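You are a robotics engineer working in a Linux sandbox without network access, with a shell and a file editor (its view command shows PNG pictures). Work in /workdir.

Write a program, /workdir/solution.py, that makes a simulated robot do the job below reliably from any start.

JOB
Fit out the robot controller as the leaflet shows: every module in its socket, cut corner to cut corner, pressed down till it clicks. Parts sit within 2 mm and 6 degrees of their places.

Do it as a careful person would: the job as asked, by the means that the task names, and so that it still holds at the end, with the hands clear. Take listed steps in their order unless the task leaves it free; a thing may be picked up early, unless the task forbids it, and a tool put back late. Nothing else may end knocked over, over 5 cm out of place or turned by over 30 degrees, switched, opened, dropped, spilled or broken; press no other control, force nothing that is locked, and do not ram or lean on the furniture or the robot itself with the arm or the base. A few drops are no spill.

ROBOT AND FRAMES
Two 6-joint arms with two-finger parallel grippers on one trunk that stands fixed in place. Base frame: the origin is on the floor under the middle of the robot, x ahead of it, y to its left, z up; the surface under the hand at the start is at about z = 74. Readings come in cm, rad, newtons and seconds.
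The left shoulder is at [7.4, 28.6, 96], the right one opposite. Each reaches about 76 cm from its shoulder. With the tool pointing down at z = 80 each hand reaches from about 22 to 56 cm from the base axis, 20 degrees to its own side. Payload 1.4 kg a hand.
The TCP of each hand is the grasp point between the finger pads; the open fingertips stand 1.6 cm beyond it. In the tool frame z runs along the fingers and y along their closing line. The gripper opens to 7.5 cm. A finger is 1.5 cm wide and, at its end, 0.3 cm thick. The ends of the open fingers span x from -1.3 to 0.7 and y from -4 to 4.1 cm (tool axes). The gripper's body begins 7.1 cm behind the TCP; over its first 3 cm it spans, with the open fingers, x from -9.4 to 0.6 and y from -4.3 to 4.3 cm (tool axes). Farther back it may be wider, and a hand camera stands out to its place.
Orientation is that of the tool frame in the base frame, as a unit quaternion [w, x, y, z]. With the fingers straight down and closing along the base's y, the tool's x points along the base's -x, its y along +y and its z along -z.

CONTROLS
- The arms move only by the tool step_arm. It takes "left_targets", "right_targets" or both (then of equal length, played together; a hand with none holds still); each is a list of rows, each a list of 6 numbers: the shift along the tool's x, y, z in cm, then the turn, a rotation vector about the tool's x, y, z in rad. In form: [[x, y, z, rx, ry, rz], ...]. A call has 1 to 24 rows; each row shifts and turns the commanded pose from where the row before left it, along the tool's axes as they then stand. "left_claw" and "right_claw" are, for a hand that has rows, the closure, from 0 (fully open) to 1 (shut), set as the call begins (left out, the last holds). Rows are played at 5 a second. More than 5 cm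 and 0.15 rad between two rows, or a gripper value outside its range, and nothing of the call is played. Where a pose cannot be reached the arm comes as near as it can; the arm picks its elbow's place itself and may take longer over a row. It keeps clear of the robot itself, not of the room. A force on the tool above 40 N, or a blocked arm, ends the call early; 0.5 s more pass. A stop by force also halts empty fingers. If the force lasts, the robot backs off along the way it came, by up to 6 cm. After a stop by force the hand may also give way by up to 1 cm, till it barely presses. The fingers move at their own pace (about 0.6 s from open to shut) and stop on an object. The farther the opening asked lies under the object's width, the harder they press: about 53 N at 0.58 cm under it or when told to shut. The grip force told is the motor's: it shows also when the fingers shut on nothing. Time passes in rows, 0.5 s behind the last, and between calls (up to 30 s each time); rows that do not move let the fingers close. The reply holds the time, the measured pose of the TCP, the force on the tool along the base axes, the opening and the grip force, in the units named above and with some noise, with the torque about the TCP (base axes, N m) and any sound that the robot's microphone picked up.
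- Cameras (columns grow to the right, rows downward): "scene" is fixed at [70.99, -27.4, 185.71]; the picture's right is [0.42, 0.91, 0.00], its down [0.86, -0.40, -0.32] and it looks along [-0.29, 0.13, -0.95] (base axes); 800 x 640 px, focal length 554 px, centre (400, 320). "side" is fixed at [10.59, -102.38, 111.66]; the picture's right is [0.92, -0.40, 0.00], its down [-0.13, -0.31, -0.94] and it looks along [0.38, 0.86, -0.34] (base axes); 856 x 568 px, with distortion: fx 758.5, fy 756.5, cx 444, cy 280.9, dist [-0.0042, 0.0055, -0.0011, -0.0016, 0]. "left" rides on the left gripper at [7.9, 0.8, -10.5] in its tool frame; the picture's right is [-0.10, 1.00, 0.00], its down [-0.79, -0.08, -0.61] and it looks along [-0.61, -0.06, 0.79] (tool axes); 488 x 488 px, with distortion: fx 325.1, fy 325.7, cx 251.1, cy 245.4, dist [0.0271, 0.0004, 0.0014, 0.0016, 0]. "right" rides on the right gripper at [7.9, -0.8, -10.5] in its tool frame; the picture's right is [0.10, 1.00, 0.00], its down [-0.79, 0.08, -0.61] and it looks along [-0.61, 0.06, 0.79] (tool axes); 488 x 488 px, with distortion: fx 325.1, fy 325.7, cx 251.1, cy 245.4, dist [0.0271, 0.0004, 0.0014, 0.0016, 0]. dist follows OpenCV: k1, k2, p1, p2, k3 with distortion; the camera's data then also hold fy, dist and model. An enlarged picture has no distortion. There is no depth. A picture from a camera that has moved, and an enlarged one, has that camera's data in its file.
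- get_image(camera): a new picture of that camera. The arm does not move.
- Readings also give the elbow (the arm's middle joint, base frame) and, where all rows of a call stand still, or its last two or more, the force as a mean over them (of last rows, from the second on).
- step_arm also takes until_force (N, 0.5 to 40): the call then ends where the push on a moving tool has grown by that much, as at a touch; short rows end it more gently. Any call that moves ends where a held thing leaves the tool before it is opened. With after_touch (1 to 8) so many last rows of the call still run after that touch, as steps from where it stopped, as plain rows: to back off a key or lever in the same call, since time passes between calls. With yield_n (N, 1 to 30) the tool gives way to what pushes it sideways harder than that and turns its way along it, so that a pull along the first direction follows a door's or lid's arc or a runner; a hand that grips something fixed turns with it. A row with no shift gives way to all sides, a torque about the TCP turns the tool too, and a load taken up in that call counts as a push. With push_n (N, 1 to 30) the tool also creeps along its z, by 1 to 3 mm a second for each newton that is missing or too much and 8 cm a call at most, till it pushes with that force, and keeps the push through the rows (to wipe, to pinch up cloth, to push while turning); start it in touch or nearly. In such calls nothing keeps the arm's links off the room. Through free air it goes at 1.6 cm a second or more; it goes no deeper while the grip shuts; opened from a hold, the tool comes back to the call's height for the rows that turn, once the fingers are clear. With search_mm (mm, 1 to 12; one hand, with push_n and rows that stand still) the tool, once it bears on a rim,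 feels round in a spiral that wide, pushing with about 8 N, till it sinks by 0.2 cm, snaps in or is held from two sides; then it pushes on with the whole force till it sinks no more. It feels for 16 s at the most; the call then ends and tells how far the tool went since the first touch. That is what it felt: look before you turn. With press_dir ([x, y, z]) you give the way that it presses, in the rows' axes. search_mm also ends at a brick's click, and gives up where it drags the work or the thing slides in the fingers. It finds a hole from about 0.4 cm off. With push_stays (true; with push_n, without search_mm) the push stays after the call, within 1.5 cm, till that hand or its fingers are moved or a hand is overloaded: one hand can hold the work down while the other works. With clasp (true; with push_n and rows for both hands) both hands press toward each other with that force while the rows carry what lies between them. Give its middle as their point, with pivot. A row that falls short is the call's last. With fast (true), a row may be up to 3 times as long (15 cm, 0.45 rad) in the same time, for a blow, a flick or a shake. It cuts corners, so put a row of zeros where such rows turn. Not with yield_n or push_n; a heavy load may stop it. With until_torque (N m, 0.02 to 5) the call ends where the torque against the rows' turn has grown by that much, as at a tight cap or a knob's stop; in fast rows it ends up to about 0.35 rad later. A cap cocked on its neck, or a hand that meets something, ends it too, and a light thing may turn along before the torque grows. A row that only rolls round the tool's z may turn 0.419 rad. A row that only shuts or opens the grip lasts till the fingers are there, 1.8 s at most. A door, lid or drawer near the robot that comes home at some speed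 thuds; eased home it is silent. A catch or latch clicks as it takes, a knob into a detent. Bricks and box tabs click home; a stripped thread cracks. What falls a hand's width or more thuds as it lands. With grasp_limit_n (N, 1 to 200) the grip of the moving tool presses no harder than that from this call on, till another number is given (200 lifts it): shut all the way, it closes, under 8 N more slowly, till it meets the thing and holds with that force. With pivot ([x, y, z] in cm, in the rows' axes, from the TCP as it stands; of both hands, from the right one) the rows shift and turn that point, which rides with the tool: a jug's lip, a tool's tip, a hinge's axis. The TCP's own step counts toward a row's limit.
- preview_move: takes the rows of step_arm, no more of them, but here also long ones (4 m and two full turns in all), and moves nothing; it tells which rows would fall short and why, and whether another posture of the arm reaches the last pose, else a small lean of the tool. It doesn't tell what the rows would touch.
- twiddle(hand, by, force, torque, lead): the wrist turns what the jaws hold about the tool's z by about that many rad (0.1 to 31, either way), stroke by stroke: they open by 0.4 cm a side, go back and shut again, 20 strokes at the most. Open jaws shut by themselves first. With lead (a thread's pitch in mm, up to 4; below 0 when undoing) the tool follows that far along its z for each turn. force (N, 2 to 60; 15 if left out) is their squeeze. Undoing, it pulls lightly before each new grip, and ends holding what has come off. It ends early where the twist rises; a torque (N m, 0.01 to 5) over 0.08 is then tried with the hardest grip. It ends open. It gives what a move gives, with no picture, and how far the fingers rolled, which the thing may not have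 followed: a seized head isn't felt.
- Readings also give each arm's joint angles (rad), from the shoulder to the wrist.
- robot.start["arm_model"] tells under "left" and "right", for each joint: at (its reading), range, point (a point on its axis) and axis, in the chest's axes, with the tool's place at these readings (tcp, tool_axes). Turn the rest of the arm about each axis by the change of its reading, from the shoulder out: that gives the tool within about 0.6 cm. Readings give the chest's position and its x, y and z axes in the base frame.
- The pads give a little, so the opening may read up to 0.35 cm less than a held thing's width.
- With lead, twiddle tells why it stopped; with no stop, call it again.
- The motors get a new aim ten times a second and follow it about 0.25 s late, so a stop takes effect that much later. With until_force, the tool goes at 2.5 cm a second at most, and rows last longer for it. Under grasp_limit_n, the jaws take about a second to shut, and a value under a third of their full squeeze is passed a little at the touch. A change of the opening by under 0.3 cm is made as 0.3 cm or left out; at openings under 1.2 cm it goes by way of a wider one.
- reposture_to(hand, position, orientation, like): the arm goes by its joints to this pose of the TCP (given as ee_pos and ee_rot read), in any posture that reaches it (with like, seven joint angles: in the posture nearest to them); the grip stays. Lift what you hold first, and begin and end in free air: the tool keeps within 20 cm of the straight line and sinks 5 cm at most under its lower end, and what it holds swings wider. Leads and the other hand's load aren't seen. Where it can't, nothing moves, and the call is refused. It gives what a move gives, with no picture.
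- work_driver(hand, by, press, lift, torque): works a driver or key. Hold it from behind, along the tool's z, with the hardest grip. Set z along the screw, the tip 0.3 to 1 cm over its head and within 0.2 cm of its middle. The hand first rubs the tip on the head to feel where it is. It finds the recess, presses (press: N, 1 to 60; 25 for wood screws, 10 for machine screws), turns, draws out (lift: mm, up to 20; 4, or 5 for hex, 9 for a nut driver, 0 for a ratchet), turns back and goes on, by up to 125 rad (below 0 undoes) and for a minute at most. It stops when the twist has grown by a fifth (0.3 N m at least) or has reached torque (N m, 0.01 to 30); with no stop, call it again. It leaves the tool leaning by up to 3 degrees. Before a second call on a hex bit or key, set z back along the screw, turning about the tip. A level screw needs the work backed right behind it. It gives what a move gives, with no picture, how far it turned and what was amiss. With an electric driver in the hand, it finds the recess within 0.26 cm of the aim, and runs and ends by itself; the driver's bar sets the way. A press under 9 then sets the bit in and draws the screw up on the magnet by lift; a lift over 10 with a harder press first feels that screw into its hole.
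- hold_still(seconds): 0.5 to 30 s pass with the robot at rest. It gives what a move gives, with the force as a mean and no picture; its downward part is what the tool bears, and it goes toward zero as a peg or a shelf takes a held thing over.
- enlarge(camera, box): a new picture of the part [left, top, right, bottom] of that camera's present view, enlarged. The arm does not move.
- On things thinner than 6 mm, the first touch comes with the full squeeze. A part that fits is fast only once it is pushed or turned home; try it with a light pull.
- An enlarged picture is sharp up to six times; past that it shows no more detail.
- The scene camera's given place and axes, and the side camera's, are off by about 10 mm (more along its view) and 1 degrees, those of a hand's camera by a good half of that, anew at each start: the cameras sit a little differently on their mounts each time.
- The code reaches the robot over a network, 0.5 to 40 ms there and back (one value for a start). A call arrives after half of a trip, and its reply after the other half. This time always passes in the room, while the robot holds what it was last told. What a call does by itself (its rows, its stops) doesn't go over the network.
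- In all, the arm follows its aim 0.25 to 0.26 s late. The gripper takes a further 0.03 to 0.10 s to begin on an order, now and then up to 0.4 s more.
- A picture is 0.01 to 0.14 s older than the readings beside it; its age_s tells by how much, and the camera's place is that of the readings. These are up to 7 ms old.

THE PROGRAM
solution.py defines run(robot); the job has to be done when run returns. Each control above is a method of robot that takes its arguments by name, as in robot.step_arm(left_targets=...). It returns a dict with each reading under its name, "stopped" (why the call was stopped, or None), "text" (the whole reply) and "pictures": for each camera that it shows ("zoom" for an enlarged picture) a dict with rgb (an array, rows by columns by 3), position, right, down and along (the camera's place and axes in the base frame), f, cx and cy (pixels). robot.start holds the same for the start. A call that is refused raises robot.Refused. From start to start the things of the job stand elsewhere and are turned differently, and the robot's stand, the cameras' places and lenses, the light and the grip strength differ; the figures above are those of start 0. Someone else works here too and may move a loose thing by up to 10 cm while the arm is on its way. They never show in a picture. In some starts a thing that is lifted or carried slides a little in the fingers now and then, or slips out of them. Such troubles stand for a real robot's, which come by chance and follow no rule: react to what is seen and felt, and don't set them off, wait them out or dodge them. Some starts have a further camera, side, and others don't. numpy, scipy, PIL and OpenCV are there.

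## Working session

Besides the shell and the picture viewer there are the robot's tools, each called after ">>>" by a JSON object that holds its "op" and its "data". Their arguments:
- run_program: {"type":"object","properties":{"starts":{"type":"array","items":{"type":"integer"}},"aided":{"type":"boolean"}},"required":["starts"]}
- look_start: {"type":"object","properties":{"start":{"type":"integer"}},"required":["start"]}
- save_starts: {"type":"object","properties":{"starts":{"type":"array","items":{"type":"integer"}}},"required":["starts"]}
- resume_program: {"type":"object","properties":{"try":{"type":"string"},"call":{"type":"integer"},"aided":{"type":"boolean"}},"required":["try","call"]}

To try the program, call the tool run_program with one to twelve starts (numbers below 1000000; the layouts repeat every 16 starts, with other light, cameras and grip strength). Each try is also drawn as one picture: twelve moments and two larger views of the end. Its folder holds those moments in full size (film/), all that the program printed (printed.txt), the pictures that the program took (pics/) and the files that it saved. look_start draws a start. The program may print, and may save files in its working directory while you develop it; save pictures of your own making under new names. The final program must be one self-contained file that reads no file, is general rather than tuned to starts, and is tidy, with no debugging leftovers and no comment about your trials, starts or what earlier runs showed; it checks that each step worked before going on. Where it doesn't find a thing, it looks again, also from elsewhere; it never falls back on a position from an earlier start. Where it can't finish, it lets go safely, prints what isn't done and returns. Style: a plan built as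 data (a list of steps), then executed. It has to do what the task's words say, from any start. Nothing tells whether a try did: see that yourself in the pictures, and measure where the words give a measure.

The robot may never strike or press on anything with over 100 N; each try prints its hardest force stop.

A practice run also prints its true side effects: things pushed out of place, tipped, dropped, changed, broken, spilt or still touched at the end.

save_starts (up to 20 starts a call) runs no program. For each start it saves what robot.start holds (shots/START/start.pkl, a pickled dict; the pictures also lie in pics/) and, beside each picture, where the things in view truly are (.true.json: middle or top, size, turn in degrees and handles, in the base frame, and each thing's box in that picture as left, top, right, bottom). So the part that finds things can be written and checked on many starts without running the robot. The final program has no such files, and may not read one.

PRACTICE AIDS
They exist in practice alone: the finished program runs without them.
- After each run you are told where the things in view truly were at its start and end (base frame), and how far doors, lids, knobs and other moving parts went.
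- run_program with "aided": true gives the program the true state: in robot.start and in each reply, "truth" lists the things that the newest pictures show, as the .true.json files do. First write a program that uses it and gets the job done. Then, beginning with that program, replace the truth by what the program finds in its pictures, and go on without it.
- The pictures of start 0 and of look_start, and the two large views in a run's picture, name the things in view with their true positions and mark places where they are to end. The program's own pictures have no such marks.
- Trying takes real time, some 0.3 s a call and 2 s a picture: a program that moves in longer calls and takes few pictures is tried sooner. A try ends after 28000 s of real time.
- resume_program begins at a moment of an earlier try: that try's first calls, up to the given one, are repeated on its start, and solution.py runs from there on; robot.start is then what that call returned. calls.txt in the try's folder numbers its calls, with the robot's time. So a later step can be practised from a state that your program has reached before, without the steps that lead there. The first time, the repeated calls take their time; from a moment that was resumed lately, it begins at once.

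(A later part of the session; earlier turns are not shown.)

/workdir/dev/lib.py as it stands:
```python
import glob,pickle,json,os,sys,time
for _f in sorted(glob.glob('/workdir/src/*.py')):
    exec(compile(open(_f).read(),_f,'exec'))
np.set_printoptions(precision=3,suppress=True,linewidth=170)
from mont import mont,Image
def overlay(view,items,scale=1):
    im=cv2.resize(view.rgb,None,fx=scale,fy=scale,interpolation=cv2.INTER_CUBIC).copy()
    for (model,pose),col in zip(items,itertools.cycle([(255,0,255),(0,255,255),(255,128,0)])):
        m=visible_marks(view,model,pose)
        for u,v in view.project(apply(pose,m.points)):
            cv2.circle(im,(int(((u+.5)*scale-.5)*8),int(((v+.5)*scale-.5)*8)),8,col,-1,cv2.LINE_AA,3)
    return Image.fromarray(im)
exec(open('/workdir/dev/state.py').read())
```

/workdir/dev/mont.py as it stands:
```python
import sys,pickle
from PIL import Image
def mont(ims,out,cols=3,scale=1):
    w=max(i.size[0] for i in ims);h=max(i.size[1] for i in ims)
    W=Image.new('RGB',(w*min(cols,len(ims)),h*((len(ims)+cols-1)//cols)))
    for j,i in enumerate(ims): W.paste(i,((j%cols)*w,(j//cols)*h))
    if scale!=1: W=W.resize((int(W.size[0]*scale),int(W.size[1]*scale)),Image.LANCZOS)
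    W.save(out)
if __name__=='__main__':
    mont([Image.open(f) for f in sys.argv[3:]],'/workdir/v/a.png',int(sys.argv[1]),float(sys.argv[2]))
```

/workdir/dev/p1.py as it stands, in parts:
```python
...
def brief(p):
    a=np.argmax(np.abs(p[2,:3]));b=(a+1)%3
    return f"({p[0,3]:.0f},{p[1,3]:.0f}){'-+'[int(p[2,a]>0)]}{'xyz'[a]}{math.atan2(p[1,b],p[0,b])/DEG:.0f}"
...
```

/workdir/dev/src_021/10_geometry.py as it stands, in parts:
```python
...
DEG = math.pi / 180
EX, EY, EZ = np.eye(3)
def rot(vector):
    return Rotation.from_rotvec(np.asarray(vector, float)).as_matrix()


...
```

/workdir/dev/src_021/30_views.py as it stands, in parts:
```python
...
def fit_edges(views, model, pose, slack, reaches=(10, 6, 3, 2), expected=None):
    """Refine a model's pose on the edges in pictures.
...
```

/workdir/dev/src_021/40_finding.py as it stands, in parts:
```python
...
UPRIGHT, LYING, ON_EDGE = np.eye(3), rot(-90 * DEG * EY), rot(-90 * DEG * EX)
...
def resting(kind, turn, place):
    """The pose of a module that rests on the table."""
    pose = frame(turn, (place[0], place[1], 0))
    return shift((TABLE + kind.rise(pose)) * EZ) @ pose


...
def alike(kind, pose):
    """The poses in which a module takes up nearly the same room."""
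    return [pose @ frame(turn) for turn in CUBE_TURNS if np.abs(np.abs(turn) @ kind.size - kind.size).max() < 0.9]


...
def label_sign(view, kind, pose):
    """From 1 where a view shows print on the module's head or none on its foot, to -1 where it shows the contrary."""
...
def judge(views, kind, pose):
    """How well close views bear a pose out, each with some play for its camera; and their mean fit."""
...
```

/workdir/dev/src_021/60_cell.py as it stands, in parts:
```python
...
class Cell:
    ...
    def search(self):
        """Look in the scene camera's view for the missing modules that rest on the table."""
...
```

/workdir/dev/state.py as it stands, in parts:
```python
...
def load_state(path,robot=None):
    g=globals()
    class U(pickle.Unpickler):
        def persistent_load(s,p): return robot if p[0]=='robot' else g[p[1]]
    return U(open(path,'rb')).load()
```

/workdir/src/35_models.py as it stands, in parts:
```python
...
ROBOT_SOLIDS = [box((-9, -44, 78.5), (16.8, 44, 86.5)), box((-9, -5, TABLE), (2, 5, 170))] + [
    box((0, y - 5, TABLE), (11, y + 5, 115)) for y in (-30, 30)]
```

View /workdir/v/a.png

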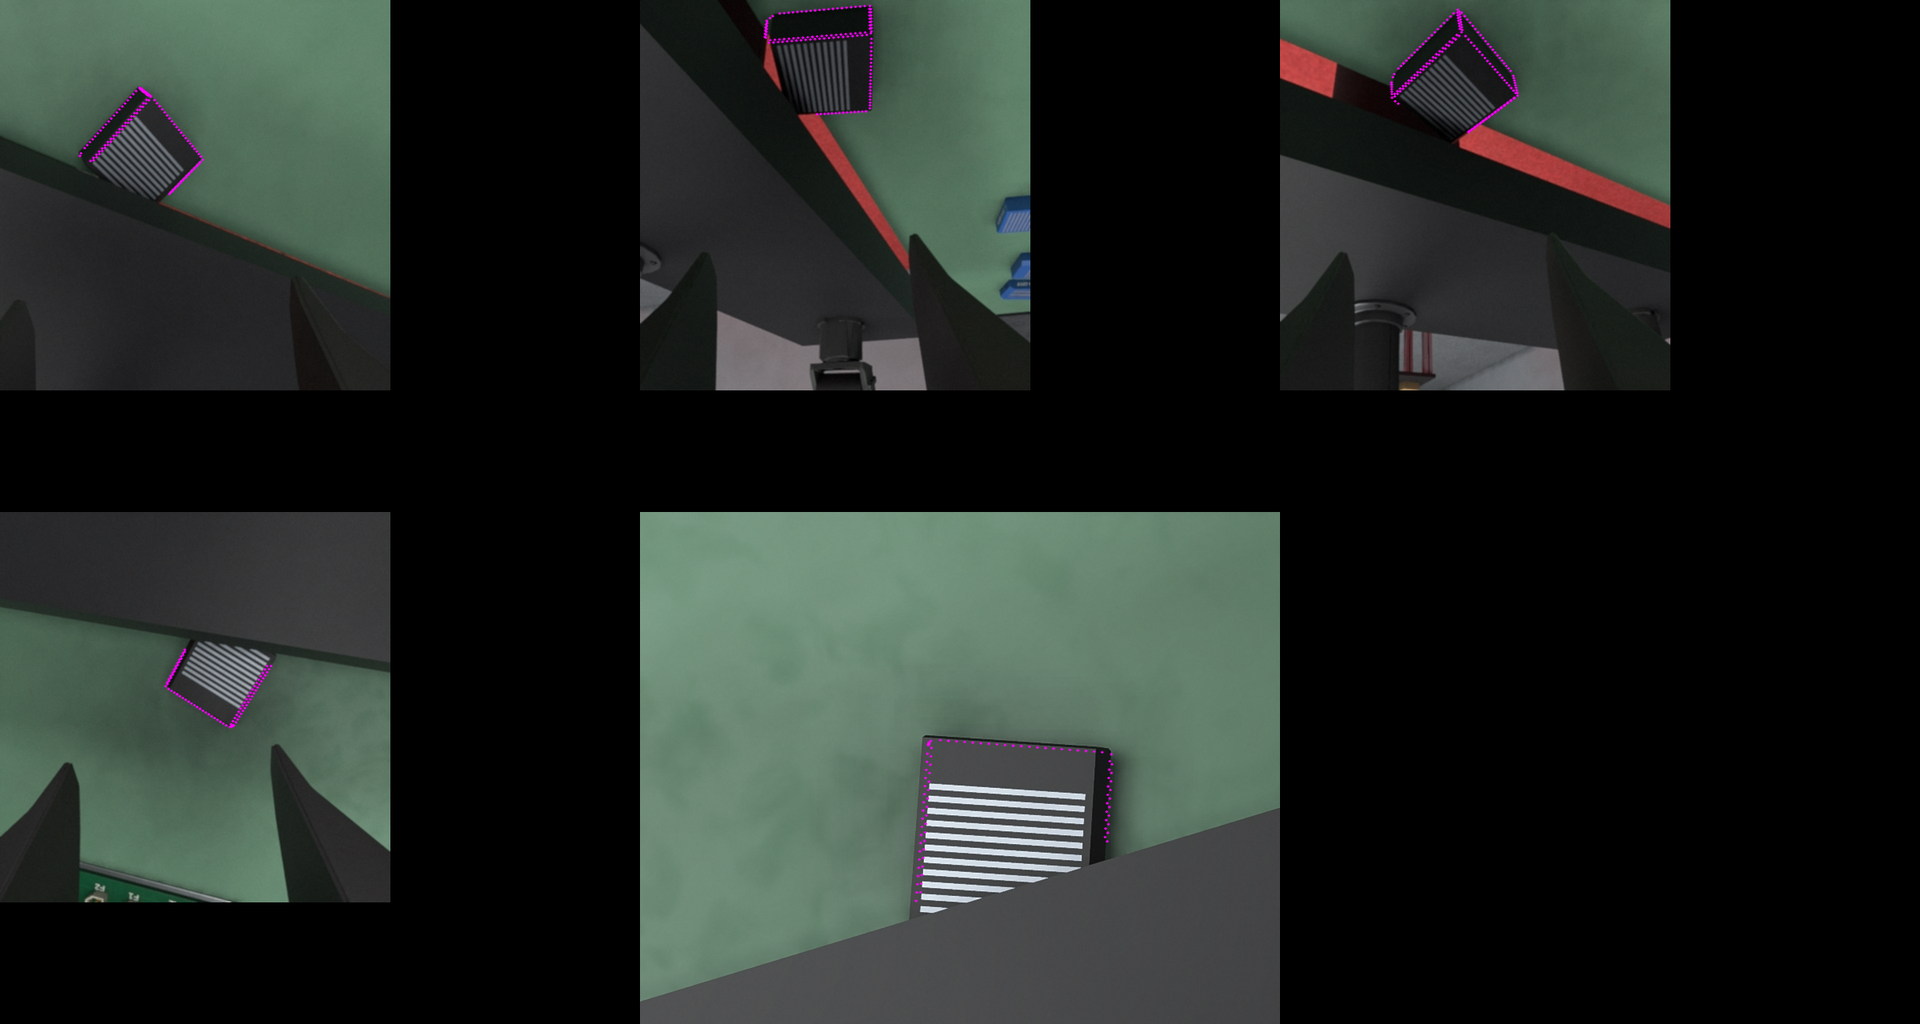

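```bash
cd /workdir/dev; cat > t29c.py <<'E'
from lib import *
run='/workdir/runs/021_start29'
views,kind,guesses=load_state(run+'/cases/0475_identify.pkl')
for v in views: v.blockers=[(ROBOT_SOLIDS[0],p,m) if abs(s.corners[:,0].max()-19)<1e-6 and s.corners[:,1].max()>43 else (s,p,m) for s,p,m in v.blockers]
p=resting(kind,rot(0*DEG*EZ)@rot(-20*DEG*EZ)@LYING,(19.05,.85))
for o in alike(kind,p):
    q=judge(views,kind,o)[1].pose;m,f=judge(views,kind,q)
    fits=[fit_edges([view], kind, q, [0.4] * 3 + [0.02] * 3, (16, 12, 8, 6, 4, 3, 2)) for view in views]
    print(brief(f.pose),round(m,2),round(f.support,2),[(round(x.support,2),x.count,round(label_sign(v,kind,x.pose),1)) for v,x in zip(views,fits)])
E
python t29c.py; ls *.py; ls /workdir/runs/*/cases/*identify* | wc -l
```

```text
(19.0,0.4,75.23)+x/0 yaw-110 0.88 0.61 [(0.59, 142, 0.0), (0.6, 158, 0.0), (0.59, 184, np.float64(-1.0)), (0.7, 104, 0.0)]
(19.0,0.4,75.23)-x/1 yaw70 1.3 0.78 [(0.81, 122, 0.0), (0.79, 138, 0.0), (0.74, 164, np.float64(-1.0)), (0.79, 84, 0.0)]
(19.0,0.5,74.76)-x/1 yaw-110 1.48 0.75 [(0.76, 122, 0.0), (0.77, 136, 0.0), (0.62, 164, np.float64(1.0)), (0.92, 82, 0.0)]
(18.9,0.4,75.12)+x/0 yaw70 2.14 0.88 [(0.89, 139, 0.0), (0.92, 139, 0.0), (0.81, 183, np.float64(1.0)), (0.94, 99, 0.0)]
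(18.9,0.6,75.22)+x/0 yaw160 1.54 0.62 [(0.73, 149, np.float64(1.0)), (0.59, 156, np.float64(0.9)), (0.49, 194, np.float64(1.0)), (0.76, 114, 0.0)]
(18.8,0.5,75.00)+x/1 yaw-20 1.29 0.82 [(0.91, 129, np.float64(-1.0)), (0.82, 143, np.float64(-0.9)), (0.73, 187, np.float64(-1.0)), (0.91, 90, 0.0)]
(18.9,0.5,74.98)-x/1 yaw160 1.21 0.83 [(0.88, 126, np.float64(-1.0)), (0.8, 132, np.float64(-1.0)), (0.77, 172, np.float64(-1.0)), (0.91, 90, 0.0)]
(18.8,0.5,75.00)-x/1 yaw-20 2.11 0.83 [(0.91, 127, np.float64(1.0)), (0.82, 132, np.float64(1.0)), (0.73, 173, np.float64(1.0)), (0.91, 91, 0.0)]
a1.py
a2.py
a3.py
a4.py
a5.py
b0.py
b1.py
b2.py
b3.py
ba.py
ba2.py
build.py
c1.py
d1.py
d2.py
ed.py
em.py
em2.py
em3.py
em4.py
em5.py
f1.py
f2.py
f3.py
f4.py
g1.py
h1.py
helds.py
hooks.py
k1.py
k2.py
k3.py
k4.py
k5.py
k6.py
kin0.py
l1.py
l2.py
layouts.py
lib.py
m1.py
mont.py
p1.py
p2.py
pr.py
pr2.py
prof.py
q1.py
r1.py
r2.py
r3.py
r4.py
r5.py
r6.py
rb.py
rb2.py
sl.py
smoke.py
snaps.py
state.py
t1.py
t29.py
t29b.py
t29c.py
t_block.py
t_first.py
t_press.py
t_r.py
t_stress.py
t_survey.py
t_w.py
u1.py
u2.py
u3.py
u4.py
u5.py
96
```

```bash
cd /workdir; awk -F'[][ ]' '$2>=455 && $2<=600' runs/021_start23/log.txt | grep -v -E "sink" | cut -c1-150 | head -75
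```

```text
[458 604]   grip 0 7.14 F [0.2 1.3 1.5] lag 0.1
[460 606]   held large amplifier 0.74 140 off [-0.17 -0.   -0.07] [-0.02 -3.1   0.07] y -0.0 0.2s
[464 616]   held large amplifier 0.8 141 off [0. 0. 0.] [0.04 0.06 0.  ] y -0.0 0.2s
[467 618]   board 0.86 253 [ 0.02  0.03  0.05  0.03 -0.01 -0.03]
[468 618]   held large amplifier 0.86 140 off [-0. -0.  0.] [-0.04 -0.04  0.01] y -0.0 0.2s
[474 624]   push [-0. -0. -4.] off [0.   0.16 0.81] F [ 3.1 -2.4  5.2]
[475 626]   push [-0. -0. -7.] off [ 0.02 -0.02  0.63] F [-2.6 -1.2  8. ]
[476 627]   push [ -0.  -0. -10.] off [-0.03  0.01  0.51] F [-2.  -0.8  9.2]
[477 628]   push [0. 0. 0.] off [0.07 0.09 0.4 ] F [-0.8 -0.6 -0.9]
[477 628]   PRESS outside
[480 631]   board 0.87 239 [-0.14 -0.07  0.06 -0.03  0.01  0.17]
[481 631]   held large amplifier 0.85 141 off [0. 0. 0.] [-0.05  0.07 -0.  ] y -0.0 0.2s
[488 638]   push [-0. -0. -4.] off [0.09 0.1  0.78] F [-2.3 -1.7  4.5]
[489 639]   push [-0. -0. -7.] off [ 0.06 -0.04  0.64] F [-0.3 -1.4  7.3]
[490 640]   push [ -0.  -0. -10.] off [ 0.04 -0.06  0.54] F [-2.2 -1.6 10.5]
[491 642]   push [0. 0. 0.] off [0.1  0.18 0.43] F [ 0.9  0.5 -1. ]
[491 642]   PRESS outside
[494 644]   board 0.86 262 [-0.14 -0.08  0.06  0.05 -0.03  0.17]
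[495 644]   held large amplifier 0.83 108 off [ 0.01  0.   -0.01] [ 0.05  0.04 -0.01] y -0.0 0.2s
[501 650]   push [-0. -0. -4.] off [-0.02  0.12  0.78] F [-0.2 -1.2  4.8]
[502 651]   push [-0. -0. -7.] off [-0.05  0.05  0.6 ] F [-0.8 -1.5  7.5]
[503 653]   push [ -0.  -0. -10.] off [-0.08  0.01  0.56] F [-0.1 -0.9 10.8]
[504 654]   push [0. 0. 0.] off [0.01 0.4  0.45] F [ 4.2  0.5 -2. ]
[504 654]   PRESS outside
[507 657]   board 0.87 261 [-0.05 -0.02  0.04  0.05 -0.01  0.11]
[508 657]   held large amplifier 0.82 108 off [0. 0. 0.] [-0.01  0.05  0.  ] y -0.0 0.2s
[514 663]   push [-0. -0. -4.] off [0.1  0.06 0.79] F [-0.8 -1.4  5.2]
[515 664]   push [-0. -0. -7.] off [0.09 0.01 0.6 ] F [ 1.3 -2.8  8.1]
[516 665]   push [ -0.  -0. -10.] off [ 0.05 -0.02  0.53] F [-2.1 -0.9  9.9]
[517 667]   push [0. 0. 0.] off [0.11 0.14 0.39] F [-2.5  0.   0. ]
[517 667]   PRESS outside
[520 669]   board 0.87 261 [ 0.02  0.04  0.03  0.08 -0.02  0.01]
[521 669]   held large amplifier 0.82 109 off [ 0.  0. -0.] [ 0.    0.04 -0.  ] y 0.0 0.2s
[529 677]   push [-0. -0. -4.] off [0.   0.09 0.77] F [-1.6 -0.6  4.5]
[530 678]   push [-0. -0. -7.] off [-0.03  0.06  0.58] F [-5.3 -1.1  8.7]
[531 679]   push [ -0.  -0. -10.] off [-0.01 -0.02  0.52] F [-1.3 -0.4 10.2]
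[532 681]   push [0. 0. 0.] off [0.05 0.17 0.39] F [-1.9 -1.  -0.3]
[532 681]   PRESS outside
[535 683]   board 0.87 242 [-0.1  -0.04  0.02  0.   -0.02  0.13]
[536 683]   held large amplifier 0.82 108 off [-0.   -0.    0.01] [-0.02  0.03 -0.  ] y -0.0 0.2s
[544 692]   push [-0. -0. -4.] off [0.1  0.05 0.81] F [ 2.2 -2.9  5.1]
[545 693]   push [-0. -0. -7.] off [ 0.08 -0.07  0.65] F [-1.5 -1.4  8. ]
[546 694]   push [ -0.  -0. -10.] off [ 0.08 -0.12  0.56] F [-2.3 -1.2  9.3]
[547 696]   push [0. 0. 0.] off [0.18 0.08 0.4 ] F [ 0.5 -0.9 -1.2]
[547 696]   PRESS outside
[548 697] TROUBLE the large amplifier does not go into J3
[552 704]   held large amplifier 0.93 110 off [ 0.18 -0.   -0.05] [0.05 1.23 0.  ] y -0.0 0.3s
[560 711]   touch True F [ 0.2 -0.1 -0.3] lag -0.25 z 74.03
[561 712]   grip 7.5 7.51 F [ 0.3 -0.2  0.4] lag -0.17
[563 714]   near large amplifier 0.94 120 (28.7,-14.9,77.52)+z/0 yaw-30 off [-0.19  0.04  0.02] 0.2 0.3s
[569 719]   spot_board [ 0.    0.   -0.01  0.    0.   -0.  ]
[569 719] COMB ['large amplifier'] [ 74.07   7.72 190.99]
[570 719]   tumbled large amplifier [ 26.99 -16.31  76.  ] [0.87 0.68 0.67 0.64] (28.9,-15.0,77.50)+z/0 yaw-30 7.2s
[586 750]   identify large amplifier 4 26 0.92 (28.8,-15.0,77.52)+z/0 yaw-30 7.1s
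[586 750] FOUND large amplifier (28.8,-15.0,77.50)+z/0 yaw-30  
[586 750] PLAN right large amplifier (28.8,-15.0,77.50)+z/0 yaw-30 x20 -> J3 q [ 31.82   5.54 142.    14.44  79.11 -29.02]
[589 761]   near large amplifier 0.95 184 (28.8,-15.0,77.52)+z/0 yaw-30 off [ 0.08 -0.03  0.02] 0.2 0.3s
[592 763]   near large amplifier 0.95 184 (28.8,-15.0,77.49)+z/0 yaw-30 off [ 0.01  0.01 -0.03] 0.1 0.2s
[599 770]   grip 0 2.55 F [ 0.7 -0.2 -0.2] lag 0.02
```

```bash
cd /workdir/dev; cat > po.py <<'E'
import glob,re,sys,os
for d in sorted(glob.glob('/workdir/runs/01[89]_*')+glob.glob('/workdir/runs/02[0-9]_*')):
    if not os.path.exists(d+'/log.txt'): continue
    seq=[];plan=''
    for l in open(d+'/log.txt'):
        if 'PLAN' in l: plan=re.sub(r'\(.*?\)\S* \S+','',l.split('PLAN')[1].split(' q ')[0]).strip()
        m=re.search(r'push \[(.*?)\] off \[(.*?)\] F \[(.*?)\]',l)
        if m: seq.append((-float(m[1].split()[2]),[float(x) for x in m[2].split()],[float(x) for x in m[3].split()]))
        if 'PRESS' in l:
            o=l.split()[-1]
            if o!='home' or (len(sys.argv)>1 and len(seq)>3 and seq[2][1][2]>float(sys.argv[1])): print(d[14:],l.split()[0][1:],plan[:44],o,' '.join(f'{s[1][2]:.2f}' for s in seq[:-1]),'|',seq[-1][1][2],'F',seq[-1][2][2])
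            seq=[]
        if 'PLAN' in l: seq=[]
E
python po.py 0.42
```

```text
018_start12 231 left power supply  x30 -> PSU home 0.77 0.51 0.45 0.33 0.30 0.27 -0.07 | -0.04 F -1.9
018_start12 1210 left fuse carrier  x20 -> F1 home 0.73 0.52 0.45 0.34 -0.03 | -0.02 F 0.0
018_start12 1280 left fuse carrier  x20 -> F2 home 0.56 0.51 0.51 0.40 0.08 | -0.02 F 0.0
018_start12 1601 right grey terminal block  y40 -> X3 outside 0.96 0.82 0.69 | 0.47 F 1.4
018_start13 1323 right green terminal block  x10 -> X1 home 0.75 0.60 0.49 0.44 0.42 -0.03 | 0.02 F 0.6
018_start13 1393 right red terminal block  y40 -> X2 home 0.68 0.60 0.49 0.45 0.01 | 0.23 F -0.7
018_start14 284 left processor module  x30 -> CPU home 0.79 0.52 0.47 0.38 -0.01 | 0.17 F 0.7
018_start14 1042 left fuse carrier  x10 -> F1 home 0.83 0.76 0.53 0.52 0.45 0.20 0.03 | 0.07 F -1.4
018_start15 182 left power supply  x10 -> PSU home 0.73 0.54 0.44 0.36 0.30 0.15 -0.14 | 0.04 F -2.7
018_start15 829 left safety relay  y0 -> K1 home 0.70 0.65 0.44 0.43 0.36 0.31 -0.07 | 0.07 F 0.2
018_start15 998 left fuse carrier  x10 -> F1 home 0.70 0.54 0.45 0.34 0.12 -0.06 | 0.08 F -0.6
018_start4 747 left safety relay  y0 -> K2 home 0.73 0.50 0.46 0.34 0.25 0.27 -0.13 | 0.04 F -0.5
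018_start4 915 left fuse carrier  x10 -> F2 home 0.73 0.52 0.45 0.36 0.00 | 0.16 F 0.9
018_start4 1198 right red terminal block  y40 -> X2 home 0.66 0.58 0.48 0.44 0.01 | 0.22 F 0.5
018_start5 291 left processor module  x20 -> CPU home 0.78 0.66 0.43 0.34 0.30 -0.06 | 0.12 F 0.1
018_start5 905 left fuse carrier  x10 -> F1 home 0.75 0.61 0.49 0.41 0.38 -0.04 | 0.07 F 0.2
018_start5 1250 right green terminal block  x10 -> X1 outside 1.05 0.95 0.90 | 0.28 F 0.4
018_start5 1264 right green terminal block  x10 -> X1 outside 0.96 0.94 0.81 | 0.29 F 1.2
018_start5 1279 right green terminal block  x10 -> X1 outside 0.96 0.91 0.79 | 0.33 F 1.1
018_start5 1294 right green terminal block  x10 -> X1 outside 0.95 0.88 0.80 | 0.32 F 1.4
018_start5 1308 right green terminal block  x10 -> X1 outside 1.02 0.91 0.84 | 0.34 F 2.3
018_start5 1321 right green terminal block  x10 -> X1 outside 0.90 0.85 0.74 | 0.38 F 2.1
018_start5 1372 left green terminal block  x20 -> X1 outside 1.09 1.04 0.97 | 0.35 F -0.1
018_start5 1387 left green terminal block  x20 -> X1 outside 1.09 1.04 0.99 | 0.25 F 1.0
018_start5 1400 left green terminal block  x20 -> X1 outside 1.07 1.01 0.96 | 0.23 F 0.3
018_start5 1414 left green terminal block  x20 -> X1 outside 1.13 1.07 0.99 | 0.25 F 0.6
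018_start5 1428 left green terminal block  x20 -> X1 outside 1.12 1.10 1.02 | 0.22 F -1.3
018_start5 1444 left green terminal block  x20 -> X1 outside 0.98 0.92 0.85 | 0.3 F -0.2
018_start5 1499 right green terminal block  y20 -> X1 outside 0.84 0.71 0.64 | 0.39 F 1.0
018_start5 1512 right green terminal block  y20 -> X1 outside 0.76 0.67 0.56 | 0.4 F 2.4
018_start5 1527 right green terminal block  y20 -> X1 outside 0.71 0.60 0.53 | 0.48 F 1.6
018_start5 1540 right green terminal block  y20 -> X1 outside 0.81 0.70 0.59 | 0.45 F 0.6
018_start5 1555 right green terminal block  y20 -> X1 outside 0.98 0.83 0.73 | 0.45 F 0.7
018_start5 1568 right green terminal block  y20 -> X1 outside 0.88 0.76 0.64 | 0.42 F 1.2
018_start5 1618 right green terminal block  x30 -> X1 outside 0.83 0.78 0.67 | 0.39 F 1.2
018_start5 1631 right green terminal block  x30 -> X1 outside 0.96 0.85 0.75 | 0.4 F 1.5
018_start5 1644 right green terminal block  x30 -> X1 outside 0.90 0.84 0.73 | 0.38 F 0.8
018_start5 1654 right green terminal block  x30 -> X1 outside 1.00 0.91 0.84 | 0.34 F 0.1
018_start5 1670 right green terminal block  x30 -> X1 outside 0.99 0.91 0.82 | 0.39 F 1.3
018_start5 1687 right green terminal block  x30 -> X1 outside 0.86 0.68 0.66 | 0.34 F -0.6
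018_start5 1738 right green terminal block  y30 -> X1 outside 1.11 1.00 0.94 | 0.37 F 0.1
018_start5 1754 right green terminal block  y30 -> X1 outside 1.00 0.90 0.87 | 0.36 F 0.3
018_start5 1769 right green terminal block  y30 -> X1 outside 1.09 0.99 0.89 | 0.39 F 0.4
018_start5 1782 right green terminal block  y30 -> X1 outside 1.04 0.95 0.88 | 0.38 F 1.2
018_start5 1797 right green terminal block  y30 -> X1 outside 0.94 0.88 0.77 | 0.36 F 1.8
018_start5 1813 right green terminal block  y30 -> X1 outside 1.07 0.98 0.91 | 0.37 F 1.3
018_start5 1863 left green terminal block  y30 -> X1 outside 1.09 0.98 0.91 | 0.23 F 2.3
018_start5 1874 left green terminal block  y30 -> X1 outside 0.95 0.88 0.77 | 0.27 F 0.7
018_start5 1889 left green terminal block  y30 -> X1 outside 1.17 1.08 1.03 | 0.26 F 1.6
018_start5 1902 left green terminal block  y30 -> X1 outside 1.34 1.23 1.15 | 0.18 F 1.3
018_start5 1924 left green terminal block  y30 -> X1 outside 1.32 1.25 1.18 | 0.27 F 1.3
018_start5 1935 left green terminal block  y30 -> X1 outside 1.01 0.91 0.88 | 0.36 F 0.5
018_start5 1986 left green terminal block  x40 -> X1 outside 1.20 1.16 1.08 | 0.27 F 2.2
018_start5 1999 left green terminal block  x40 -> X1 outside 1.18 1.09 1.03 | 0.28 F 0.3
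018_start5 2013 left green terminal block  x40 -> X1 outside 1.19 1.13 1.07 | 0.27 F 1.0
018_start5 2028 left green terminal block  x40 -> X1 outside 1.14 1.06 1.00 | 0.3 F 2.5
018_start5 2040 left green terminal block  x40 -> X1 outside 1.19 1.12 1.07 | 0.29 F 0.5
018_start5 2054 left green terminal block  x40 -> X1 outside 1.15 1.03 0.99 | 0.31 F 0.6
018_start5 2107 right green terminal block  x10 -> X1 outside 0.97 0.91 0.87 | 0.33 F 1.7
018_start5 2122 right green terminal block  x10 -> X1 outside 0.98 0.96 0.82 | 0.39 F -0.3
018_start5 2135 right green terminal block  x10 -> X1 outside 0.96 0.87 0.80 | 0.33 F 0.5
018_start5 2146 right green terminal block  x10 -> X1 outside 0.98 0.95 0.84 | 0.51 F -0.5
018_start5 2163 right green terminal block  x10 -> X1 outside 1.01 0.94 0.87 | 0.41 F 0.0
018_start5 2177 right green terminal block  x10 -> X1 outside 0.99 0.93 0.88 | 0.29 F 0.1
018_start5 2235 left green terminal block  x20 -> X1 outside 1.58 1.53 1.45 | 0.29 F 5.4
018_start5 2251 left green terminal block  x20 -> X1 outside 1.39 1.33 1.28 | 0.27 F 8.3
018_start5 2269 left green terminal block  x20 -> X1 outside 1.37 1.28 1.23 | 0.31 F 10.6
018_start5 2296 left green terminal block  x20 -> X1 outside 1.35 1.31 1.23 | 0.24 F 7.0
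018_start5 2322 left green terminal block  x20 -> X1 outside 1.33 1.28 1.20 | 0.24 F 12.1
018_start5 2340 left green terminal block  x20 -> X1 outside 1.39 1.34 1.14 | 0.38 F 14.4
018_start5 2394 right green terminal block  y20 -> X1 outside 0.82 0.69 0.58 | 0.44 F 1.2
018_start5 2405 right green terminal block  y20 -> X1 outside 0.75 0.66 0.59 | 0.38 F 0.5
018_start5 2420 right green terminal block  y20 -> X1 outside 0.84 0.77 0.65 | 0.45 F -0.4
018_start5 2433 right green terminal block  y20 -> X1 outside 0.89 0.84 0.73 | 0.44 F 1.7
018_start5 2448 right green terminal block  y20 -> X1 outside 0.97 0.91 0.78 | 0.44 F 1.8
018_start5 2463 right green terminal block  y20 -> X1 outside 1.01 0.92 0.84 | 0.47 F 2.5
018_start6 215 left power supply  x10 -> PSU outside 0.85 0.79 0.69 | 0.4 F -0.2
018_start6 508 right large amplifier  y40 -> J3 outside 0.70 0.57 0.39 0.43 0.39 0.35 0.37 0.62 | 0.09 F 1.7
018_start7 389 right large amplifier  y40 -> J2 outside 1.03 0.85 0.76 | 0.4 F -0.8
018_start7 476 right large amplifier  y40 -> J3 outside 1.01 0.85 0.75 | 0.41 F -1.3
018_start7 489 right large amplifier  y40 -> J3 outside 0.99 0.88 0.75 | 0.42 F -0.6
018_start7 503 right large amplifier  y40 -> J3 outside 0.97 0.84 0.74 | 0.41 F 0.2
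018_start7 515 right large amplifier  y40 -> J3 outside 0.99 0.82 0.75 | 0.4 F -1.0
018_start7 529 right large amplifier  y40 -> J3 outside 0.98 0.79 0.70 | 0.42 F -1.1
018_start7 544 right large amplifier  y40 -> J3 outside 0.94 0.79 0.72 | 0.41 F -0.9
018_start9 275 left power supply  x10 -> PSU home 0.55 0.50 0.44 0.38 0.30 0.26 -0.14 | -0.01 F -2.9
018_start9 347 left processor module  x20 -> CPU home 0.76 0.54 0.43 0.38 -0.06 | 0.1 F 0.5
018_start9 961 left safety relay  y0 -> K2 home 0.73 0.53 0.43 0.39 0.35 0.02 | 0.13 F -1.9
018_start9 1064 left fuse carrier  x10 -> F1 home 0.60 0.54 0.50 0.44 0.39 -0.02 | 0.03 F 0.3
018_start9 1130 left fuse carrier  x10 -> F2 home 0.61 0.51 0.46 0.39 -0.05 | 0.05 F 1.2
020_start32 215 right processor module  y45 -> CPU outside 0.76 0.63 0.54 | 0.43 F -0.2
020_start32 229 right processor module  y45 -> CPU outside 0.68 0.57 0.50 | 0.43 F -0.2
020_start32 244 right processor module  y45 -> CPU outside 0.73 0.57 0.53 | 0.47 F -0.1
020_start32 256 right processor module  y45 -> CPU outside 0.75 0.63 0.57 | 0.41 F 1.2
020_start32 270 right processor module  y45 -> CPU outside 0.77 0.55 0.54 | 0.42 F 0.9
020_start32 1522 right red terminal block  x10 -> X2 home 0.66 0.52 0.46 0.42 0.36 0.26 -0.06 | 0.09 F 0.4
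020_start33 932 left safety relay  y0 -> K1 home 0.72 0.50 0.47 0.39 0.30 -0.07 | 0.06 F 0.7
020_start33 1530 left green terminal block  x10 -> X1 home 0.79 0.54 0.44 0.34 0.34 0.25 -0.06 | 0.05 F -1.3
020_start33 1569 right red terminal block  y40 -> X2 outside 0.81 0.56 0.51 | 0.29 F 1.4
020_start33 1585 right red terminal block  y40 -> X2 home 0.69 0.55 0.47 0.39 0.39 0.30 -0.00 | 0.26 F -2.7
020_start34 750 right large amplifier  x30 -> J3 home 1.15 0.97 0.51 | 0.28 F 3.7
020_start34 1591 right backup battery  y40 -> BAT tipped 0.16 0.04 -0.04 -0.03 -0.06 -0.09 -0.11 0.25 | -0.08 F 3.5
020_start34 2018 right red terminal block  x10 -> X2 home 0.69 0.61 0.53 0.45 0.40 0.01 | 0.12 F 1.7
020_start35 297 right large amplifier  y40 -> J1 outside 0.87 0.73 0.65 | 0.43 F -0.1
020_start35 308 right large amplifier  y40 -> J1 outside 0.98 0.77 0.66 | 0.44 F -1.2
020_start35 322 right large amplifier  y40 -> J1 outside 0.83 0.68 0.60 | 0.47 F -0.8
020_start35 333 right large amplifier  y40 -> J1 outside 0.88 0.69 0.61 | 0.43 F -1.0
020_start35 348 right large amplifier  y40 -> J1 outside 0.90 0.76 0.65 | 0.44 F 0.1
020_start35 361 right large amplifier  y40 -> J1 outside 0.88 0.72 0.65 | 0.46 F -1.2
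020_start35 1087 left safety relay  y0 -> K2 outside 1.06 1.00 0.91 | 0.22 F 0.0
020_start35 1106 left safety relay  y0 -> K2 home 0.71 0.52 0.43 0.33 0.29 0.14 -0.14 | 0.1 F -0.5
020_start36 737 right small amplifier  y10 -> J5 outside 0.95 0.94 0.88 | 0.2 F 1.0
020_start36 750 right small amplifier  y10 -> J5 outside 1.07 1.01 0.98 | 0.21 F -1.0
020_start36 764 right small amplifier  y10 -> J5 outside 0.91 0.87 0.84 | 0.2 F 1.6
020_start36 776 right small amplifier  y10 -> J5 outside 1.08 1.04 0.99 | 0.18 F -0.4
020_start36 789 right small amplifier  y10 -> J5 outside 1.07 1.00 0.95 | 0.2 F 0.5
020_start36 809 right small amplifier  y10 -> J5 outside 1.04 0.98 0.92 | 0.21 F -0.5
020_start37 902 left safety relay  y0 -> K2 home 0.79 0.59 0.45 0.41 0.37 0.24 -0.09 | 0.07 F 0.2
020_start37 1182 left fuse carrier  x10 -> F2 home 0.57 0.45 0.43 0.34 0.28 -0.08 | 0.06 F 2.2
020_start38 361 right large amplifier  y40 -> J1 outside 0.87 0.66 0.55 | 0.53 F -1.2
020_start38 704 right small amplifier  y40 -> J4 outside 0.93 0.73 0.60 | 0.53 F -0.4
020_start38 719 right small amplifier  y40 -> J4 outside 0.82 0.66 0.53 | 0.54 F 1.0
020_start38 732 right small amplifier  y40 -> J4 outside 0.88 0.72 0.59 | 0.56 F 0.1
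020_start39 1123 left fuse carrier  x10 -> F1 home 0.62 0.52 0.43 0.34 -0.07 | 0.1 F -0.9
020_start39 1497 right red terminal block  y45 -> X2 home 0.77 0.55 0.45 0.36 0.33 0.21 -0.07 | 0.22 F -0.3
020_start40 1386 left fuse carrier  x10 -> F2 home 0.62 0.54 0.49 0.38 -0.04 | 0.12 F 0.9
020_start42 560 right large amplifier  y40 -> J3 outside 0.98 0.81 0.70 | 0.46 F -2.1
020_start42 572 right large amplifier  y40 -> J3 outside 0.98 0.82 0.71 | 0.45 F -2.0
020_start42 586 right large amplifier  y40 -> J3 outside 0.90 0.78 0.68 | 0.45 F -1.1
020_start42 848 right small amplifier  y0 -> J6 outside 0.95 0.88 0.81 | 0.27 F 1.2
020_start42 862 right small amplifier  y0 -> J6 outside 0.98 0.91 0.87 | 0.26 F -1.2
020_start42 874 right small amplifier  y0 -> J6 outside 0.98 0.90 0.85 | 0.29 F 0.7
020_start42 888 right small amplifier  y0 -> J6 outside 0.97 0.92 0.85 | 0.24 F -0.3
020_start42 902 right small amplifier  y0 -> J6 outside 0.98 0.92 0.88 | 0.25 F 1.7
020_start42 918 right small amplifier  y0 -> J6 outside 1.00 0.91 0.83 | 0.31 F -0.6
020_start42 1112 left safety relay  y0 -> K1 home 0.77 0.60 0.50 0.48 0.40 0.27 0.02 | 0.04 F -0.7
020_start42 1407 left safety relay  y0 -> K2 home 0.79 0.56 0.52 0.43 0.33 -0.04 | 0.06 F -0.2
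020_start42 1512 left fuse carrier  x10 -> F1 home 0.58 0.53 0.48 0.37 0.30 -0.05 | 0.04 F -0.8
020_start42 1699 right fuse carrier  x10 -> F2 home 0.60 0.55 0.48 0.41 0.37 0.21 -0.06 | 0.16 F 0.6
020_start43 1147 left safety relay  y0 -> K2 home 0.77 0.49 0.43 0.32 0.25 0.23 0.02 | -0.02 F 1.5
020_start44 264 left processor module  x30 -> CPU outside 1.05 1.02 1.03 | 0.09 F 0.4
020_start44 277 left processor module  x30 -> CPU outside 1.00 0.96 0.98 | 0.08 F -1.4
020_start44 291 left processor module  x30 -> CPU outside 1.07 1.08 1.01 | 0.1 F 0.9
020_start44 1271 left safety relay  y0 -> K2 home 0.64 0.51 0.46 0.36 0.07 | 0.04 F -2.1
020_start44 1461 left fuse carrier  x20 -> F1 home 0.65 0.57 0.54 0.42 0.02 | 0.07 F -0.1
020_start44 1659 left fuse carrier  x20 -> F2 home 0.80 0.56 0.52 0.43 0.01 | 0.03 F -0.1
021_start17 883 left safety relay  y0 -> K2 home 0.71 0.50 0.45 0.42 0.29 0.14 -0.08 | 0.1 F -0.1
021_start17 1090 left fuse carrier  x10 -> F2 home 0.58 0.54 0.44 0.35 0.30 -0.05 | 0.06 F 1.9
021_start17 1313 right red terminal block  y40 -> X2 outside 0.84 0.64 0.55 | 0.28 F 0.6
021_start17 1326 right red terminal block  y40 -> X2 home 0.66 0.54 0.49 0.46 0.42 0.34 0.25 -0.08 | 0.2 F -2.9
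021_start19 796 left safety relay  y0 -> K1 home 0.59 0.50 0.46 0.35 0.28 -0.12 | 0.07 F -1.8
021_start21 182 left power supply  x20 -> PSU home 0.74 0.66 0.49 0.46 0.43 0.08 | 0.15 F -2.1
021_start21 291 left processor module  x20 -> CPU home 0.78 0.54 0.45 0.41 0.40 0.31 -0.07 | 0.13 F 0.9
021_start21 808 left safety relay  y0 -> K1 home 0.78 0.60 0.53 0.48 0.37 0.13 -0.01 | 0.12 F 1.1
021_start21 874 left safety relay  y0 -> K2 home 0.58 0.50 0.44 0.34 0.34 -0.07 | 0.1 F -1.4
021_start21 970 left fuse carrier  x10 -> F1 home 0.64 0.59 0.45 0.43 0.03 | 0.1 F -0.2
021_start21 1035 left fuse carrier  x10 -> F2 home 0.80 0.54 0.48 0.42 0.34 -0.05 | 0.08 F -0.5
021_start22 245 left power supply  x10 -> PSU outside 0.96 0.83 0.70 | 0.58 F -1.8
021_start23 477 right large amplifier  y40 -> J3 outside 0.81 0.63 0.51 | 0.4 F -0.9
021_start23 491 right large amplifier  y40 -> J3 outside 0.78 0.64 0.54 | 0.43 F -1.0
021_start23 504 right large amplifier  y40 -> J3 outside 0.78 0.60 0.56 | 0.45 F -2.0
021_start23 517 right large amplifier  y40 -> J3 outside 0.79 0.60 0.53 | 0.39 F 0.0
021_start23 532 right large amplifier  y40 -> J3 outside 0.77 0.58 0.52 | 0.39 F -0.3
021_start23 547 right large amplifier  y40 -> J3 outside 0.81 0.65 0.56 | 0.4 F -1.2
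021_start25 260 left processor module  x10 -> CPU outside 1.11 1.06 0.99 | 0.07 F 7.9
021_start25 826 left safety relay  y0 -> K1 home 0.70 0.64 0.53 0.44 0.40 0.02 | 0.11 F 0.8
021_start25 894 left safety relay  y0 -> K2 home 0.67 0.62 0.58 0.51 0.43 0.05 | 0.12 F 1.8
021_start25 996 left fuse carrier  x10 -> F1 home 0.63 0.58 0.52 0.46 0.36 0.02 | 0.06 F -0.1
021_start25 1061 left fuse carrier  x10 -> F2 home 0.65 0.59 0.53 0.39 0.01 | 0.1 F 0.8
021_start26 312 left power supply  x45 -> PSU home 0.65 0.53 0.43 0.35 0.31 -0.04 | 0.1 F -0.7
021_start26 509 right large amplifier  x20 -> J2 outside 0.95 0.89 0.80 | 0.77 F -1.2
021_start26 810 left safety relay  y0 -> K1 home 0.63 0.52 0.43 0.38 -0.04 | 0.1 F 2.7
021_start26 916 left safety relay  y0 -> K2 home 0.71 0.55 0.46 0.40 0.33 -0.08 | 0.09 F -0.7
021_start26 1023 left fuse carrier  x10 -> F1 home 0.71 0.49 0.45 0.38 -0.08 | 0.04 F -0.6
021_start26 1098 left fuse carrier  x20 -> F2 home 0.64 0.56 0.46 0.39 0.35 -0.04 | 0.1 F -0.4
021_start26 1245 right green terminal block  x10 -> X1 home 0.63 0.54 0.45 0.36 0.32 0.13 -0.07 | 0.05 F 1.1
021_start26 1314 right red terminal block  y40 -> X2 home 0.75 0.57 0.49 0.40 0.33 0.10 -0.06 | 0.21 F 0.4
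021_start30 177 left power supply  x20 -> PSU home 0.76 0.52 0.43 0.38 0.35 -0.07 | 0.06 F -2.2
021_start30 674 right small amplifier  y40 -> J4 outside 0.90 0.74 0.65 | 0.56 F -0.8
021_start30 687 right small amplifier  y40 -> J4 outside 0.73 0.56 0.50 | 0.43 F 1.1
021_start30 701 right small amplifier  y40 -> J4 outside 0.77 0.65 0.54 | 0.42 F 0.9
021_start30 713 right small amplifier  y40 -> J4 outside 0.84 0.67 0.61 | 0.45 F 0.1
021_start30 727 right small amplifier  y40 -> J4 outside 0.82 0.65 0.53 | 0.49 F -0.1
021_start30 746 right small amplifier  y40 -> J4 outside 0.69 0.57 0.45 0.45 0.49 | 0.45 F 0.1
021_start30 1058 left safety relay  y0 -> K1 home 0.61 0.56 0.48 0.46 0.34 -0.02 | 0.06 F 0.7
021_start30 1123 left safety relay  y0 -> K2 home 0.72 0.54 0.52 0.46 0.38 0.09 | -0.0 F -1.0
021_start31 1133 left fuse carrier  x10 -> F2 home 0.59 0.49 0.44 0.39 0.30 0.03 -0.11 | 0.04 F -0.2
```

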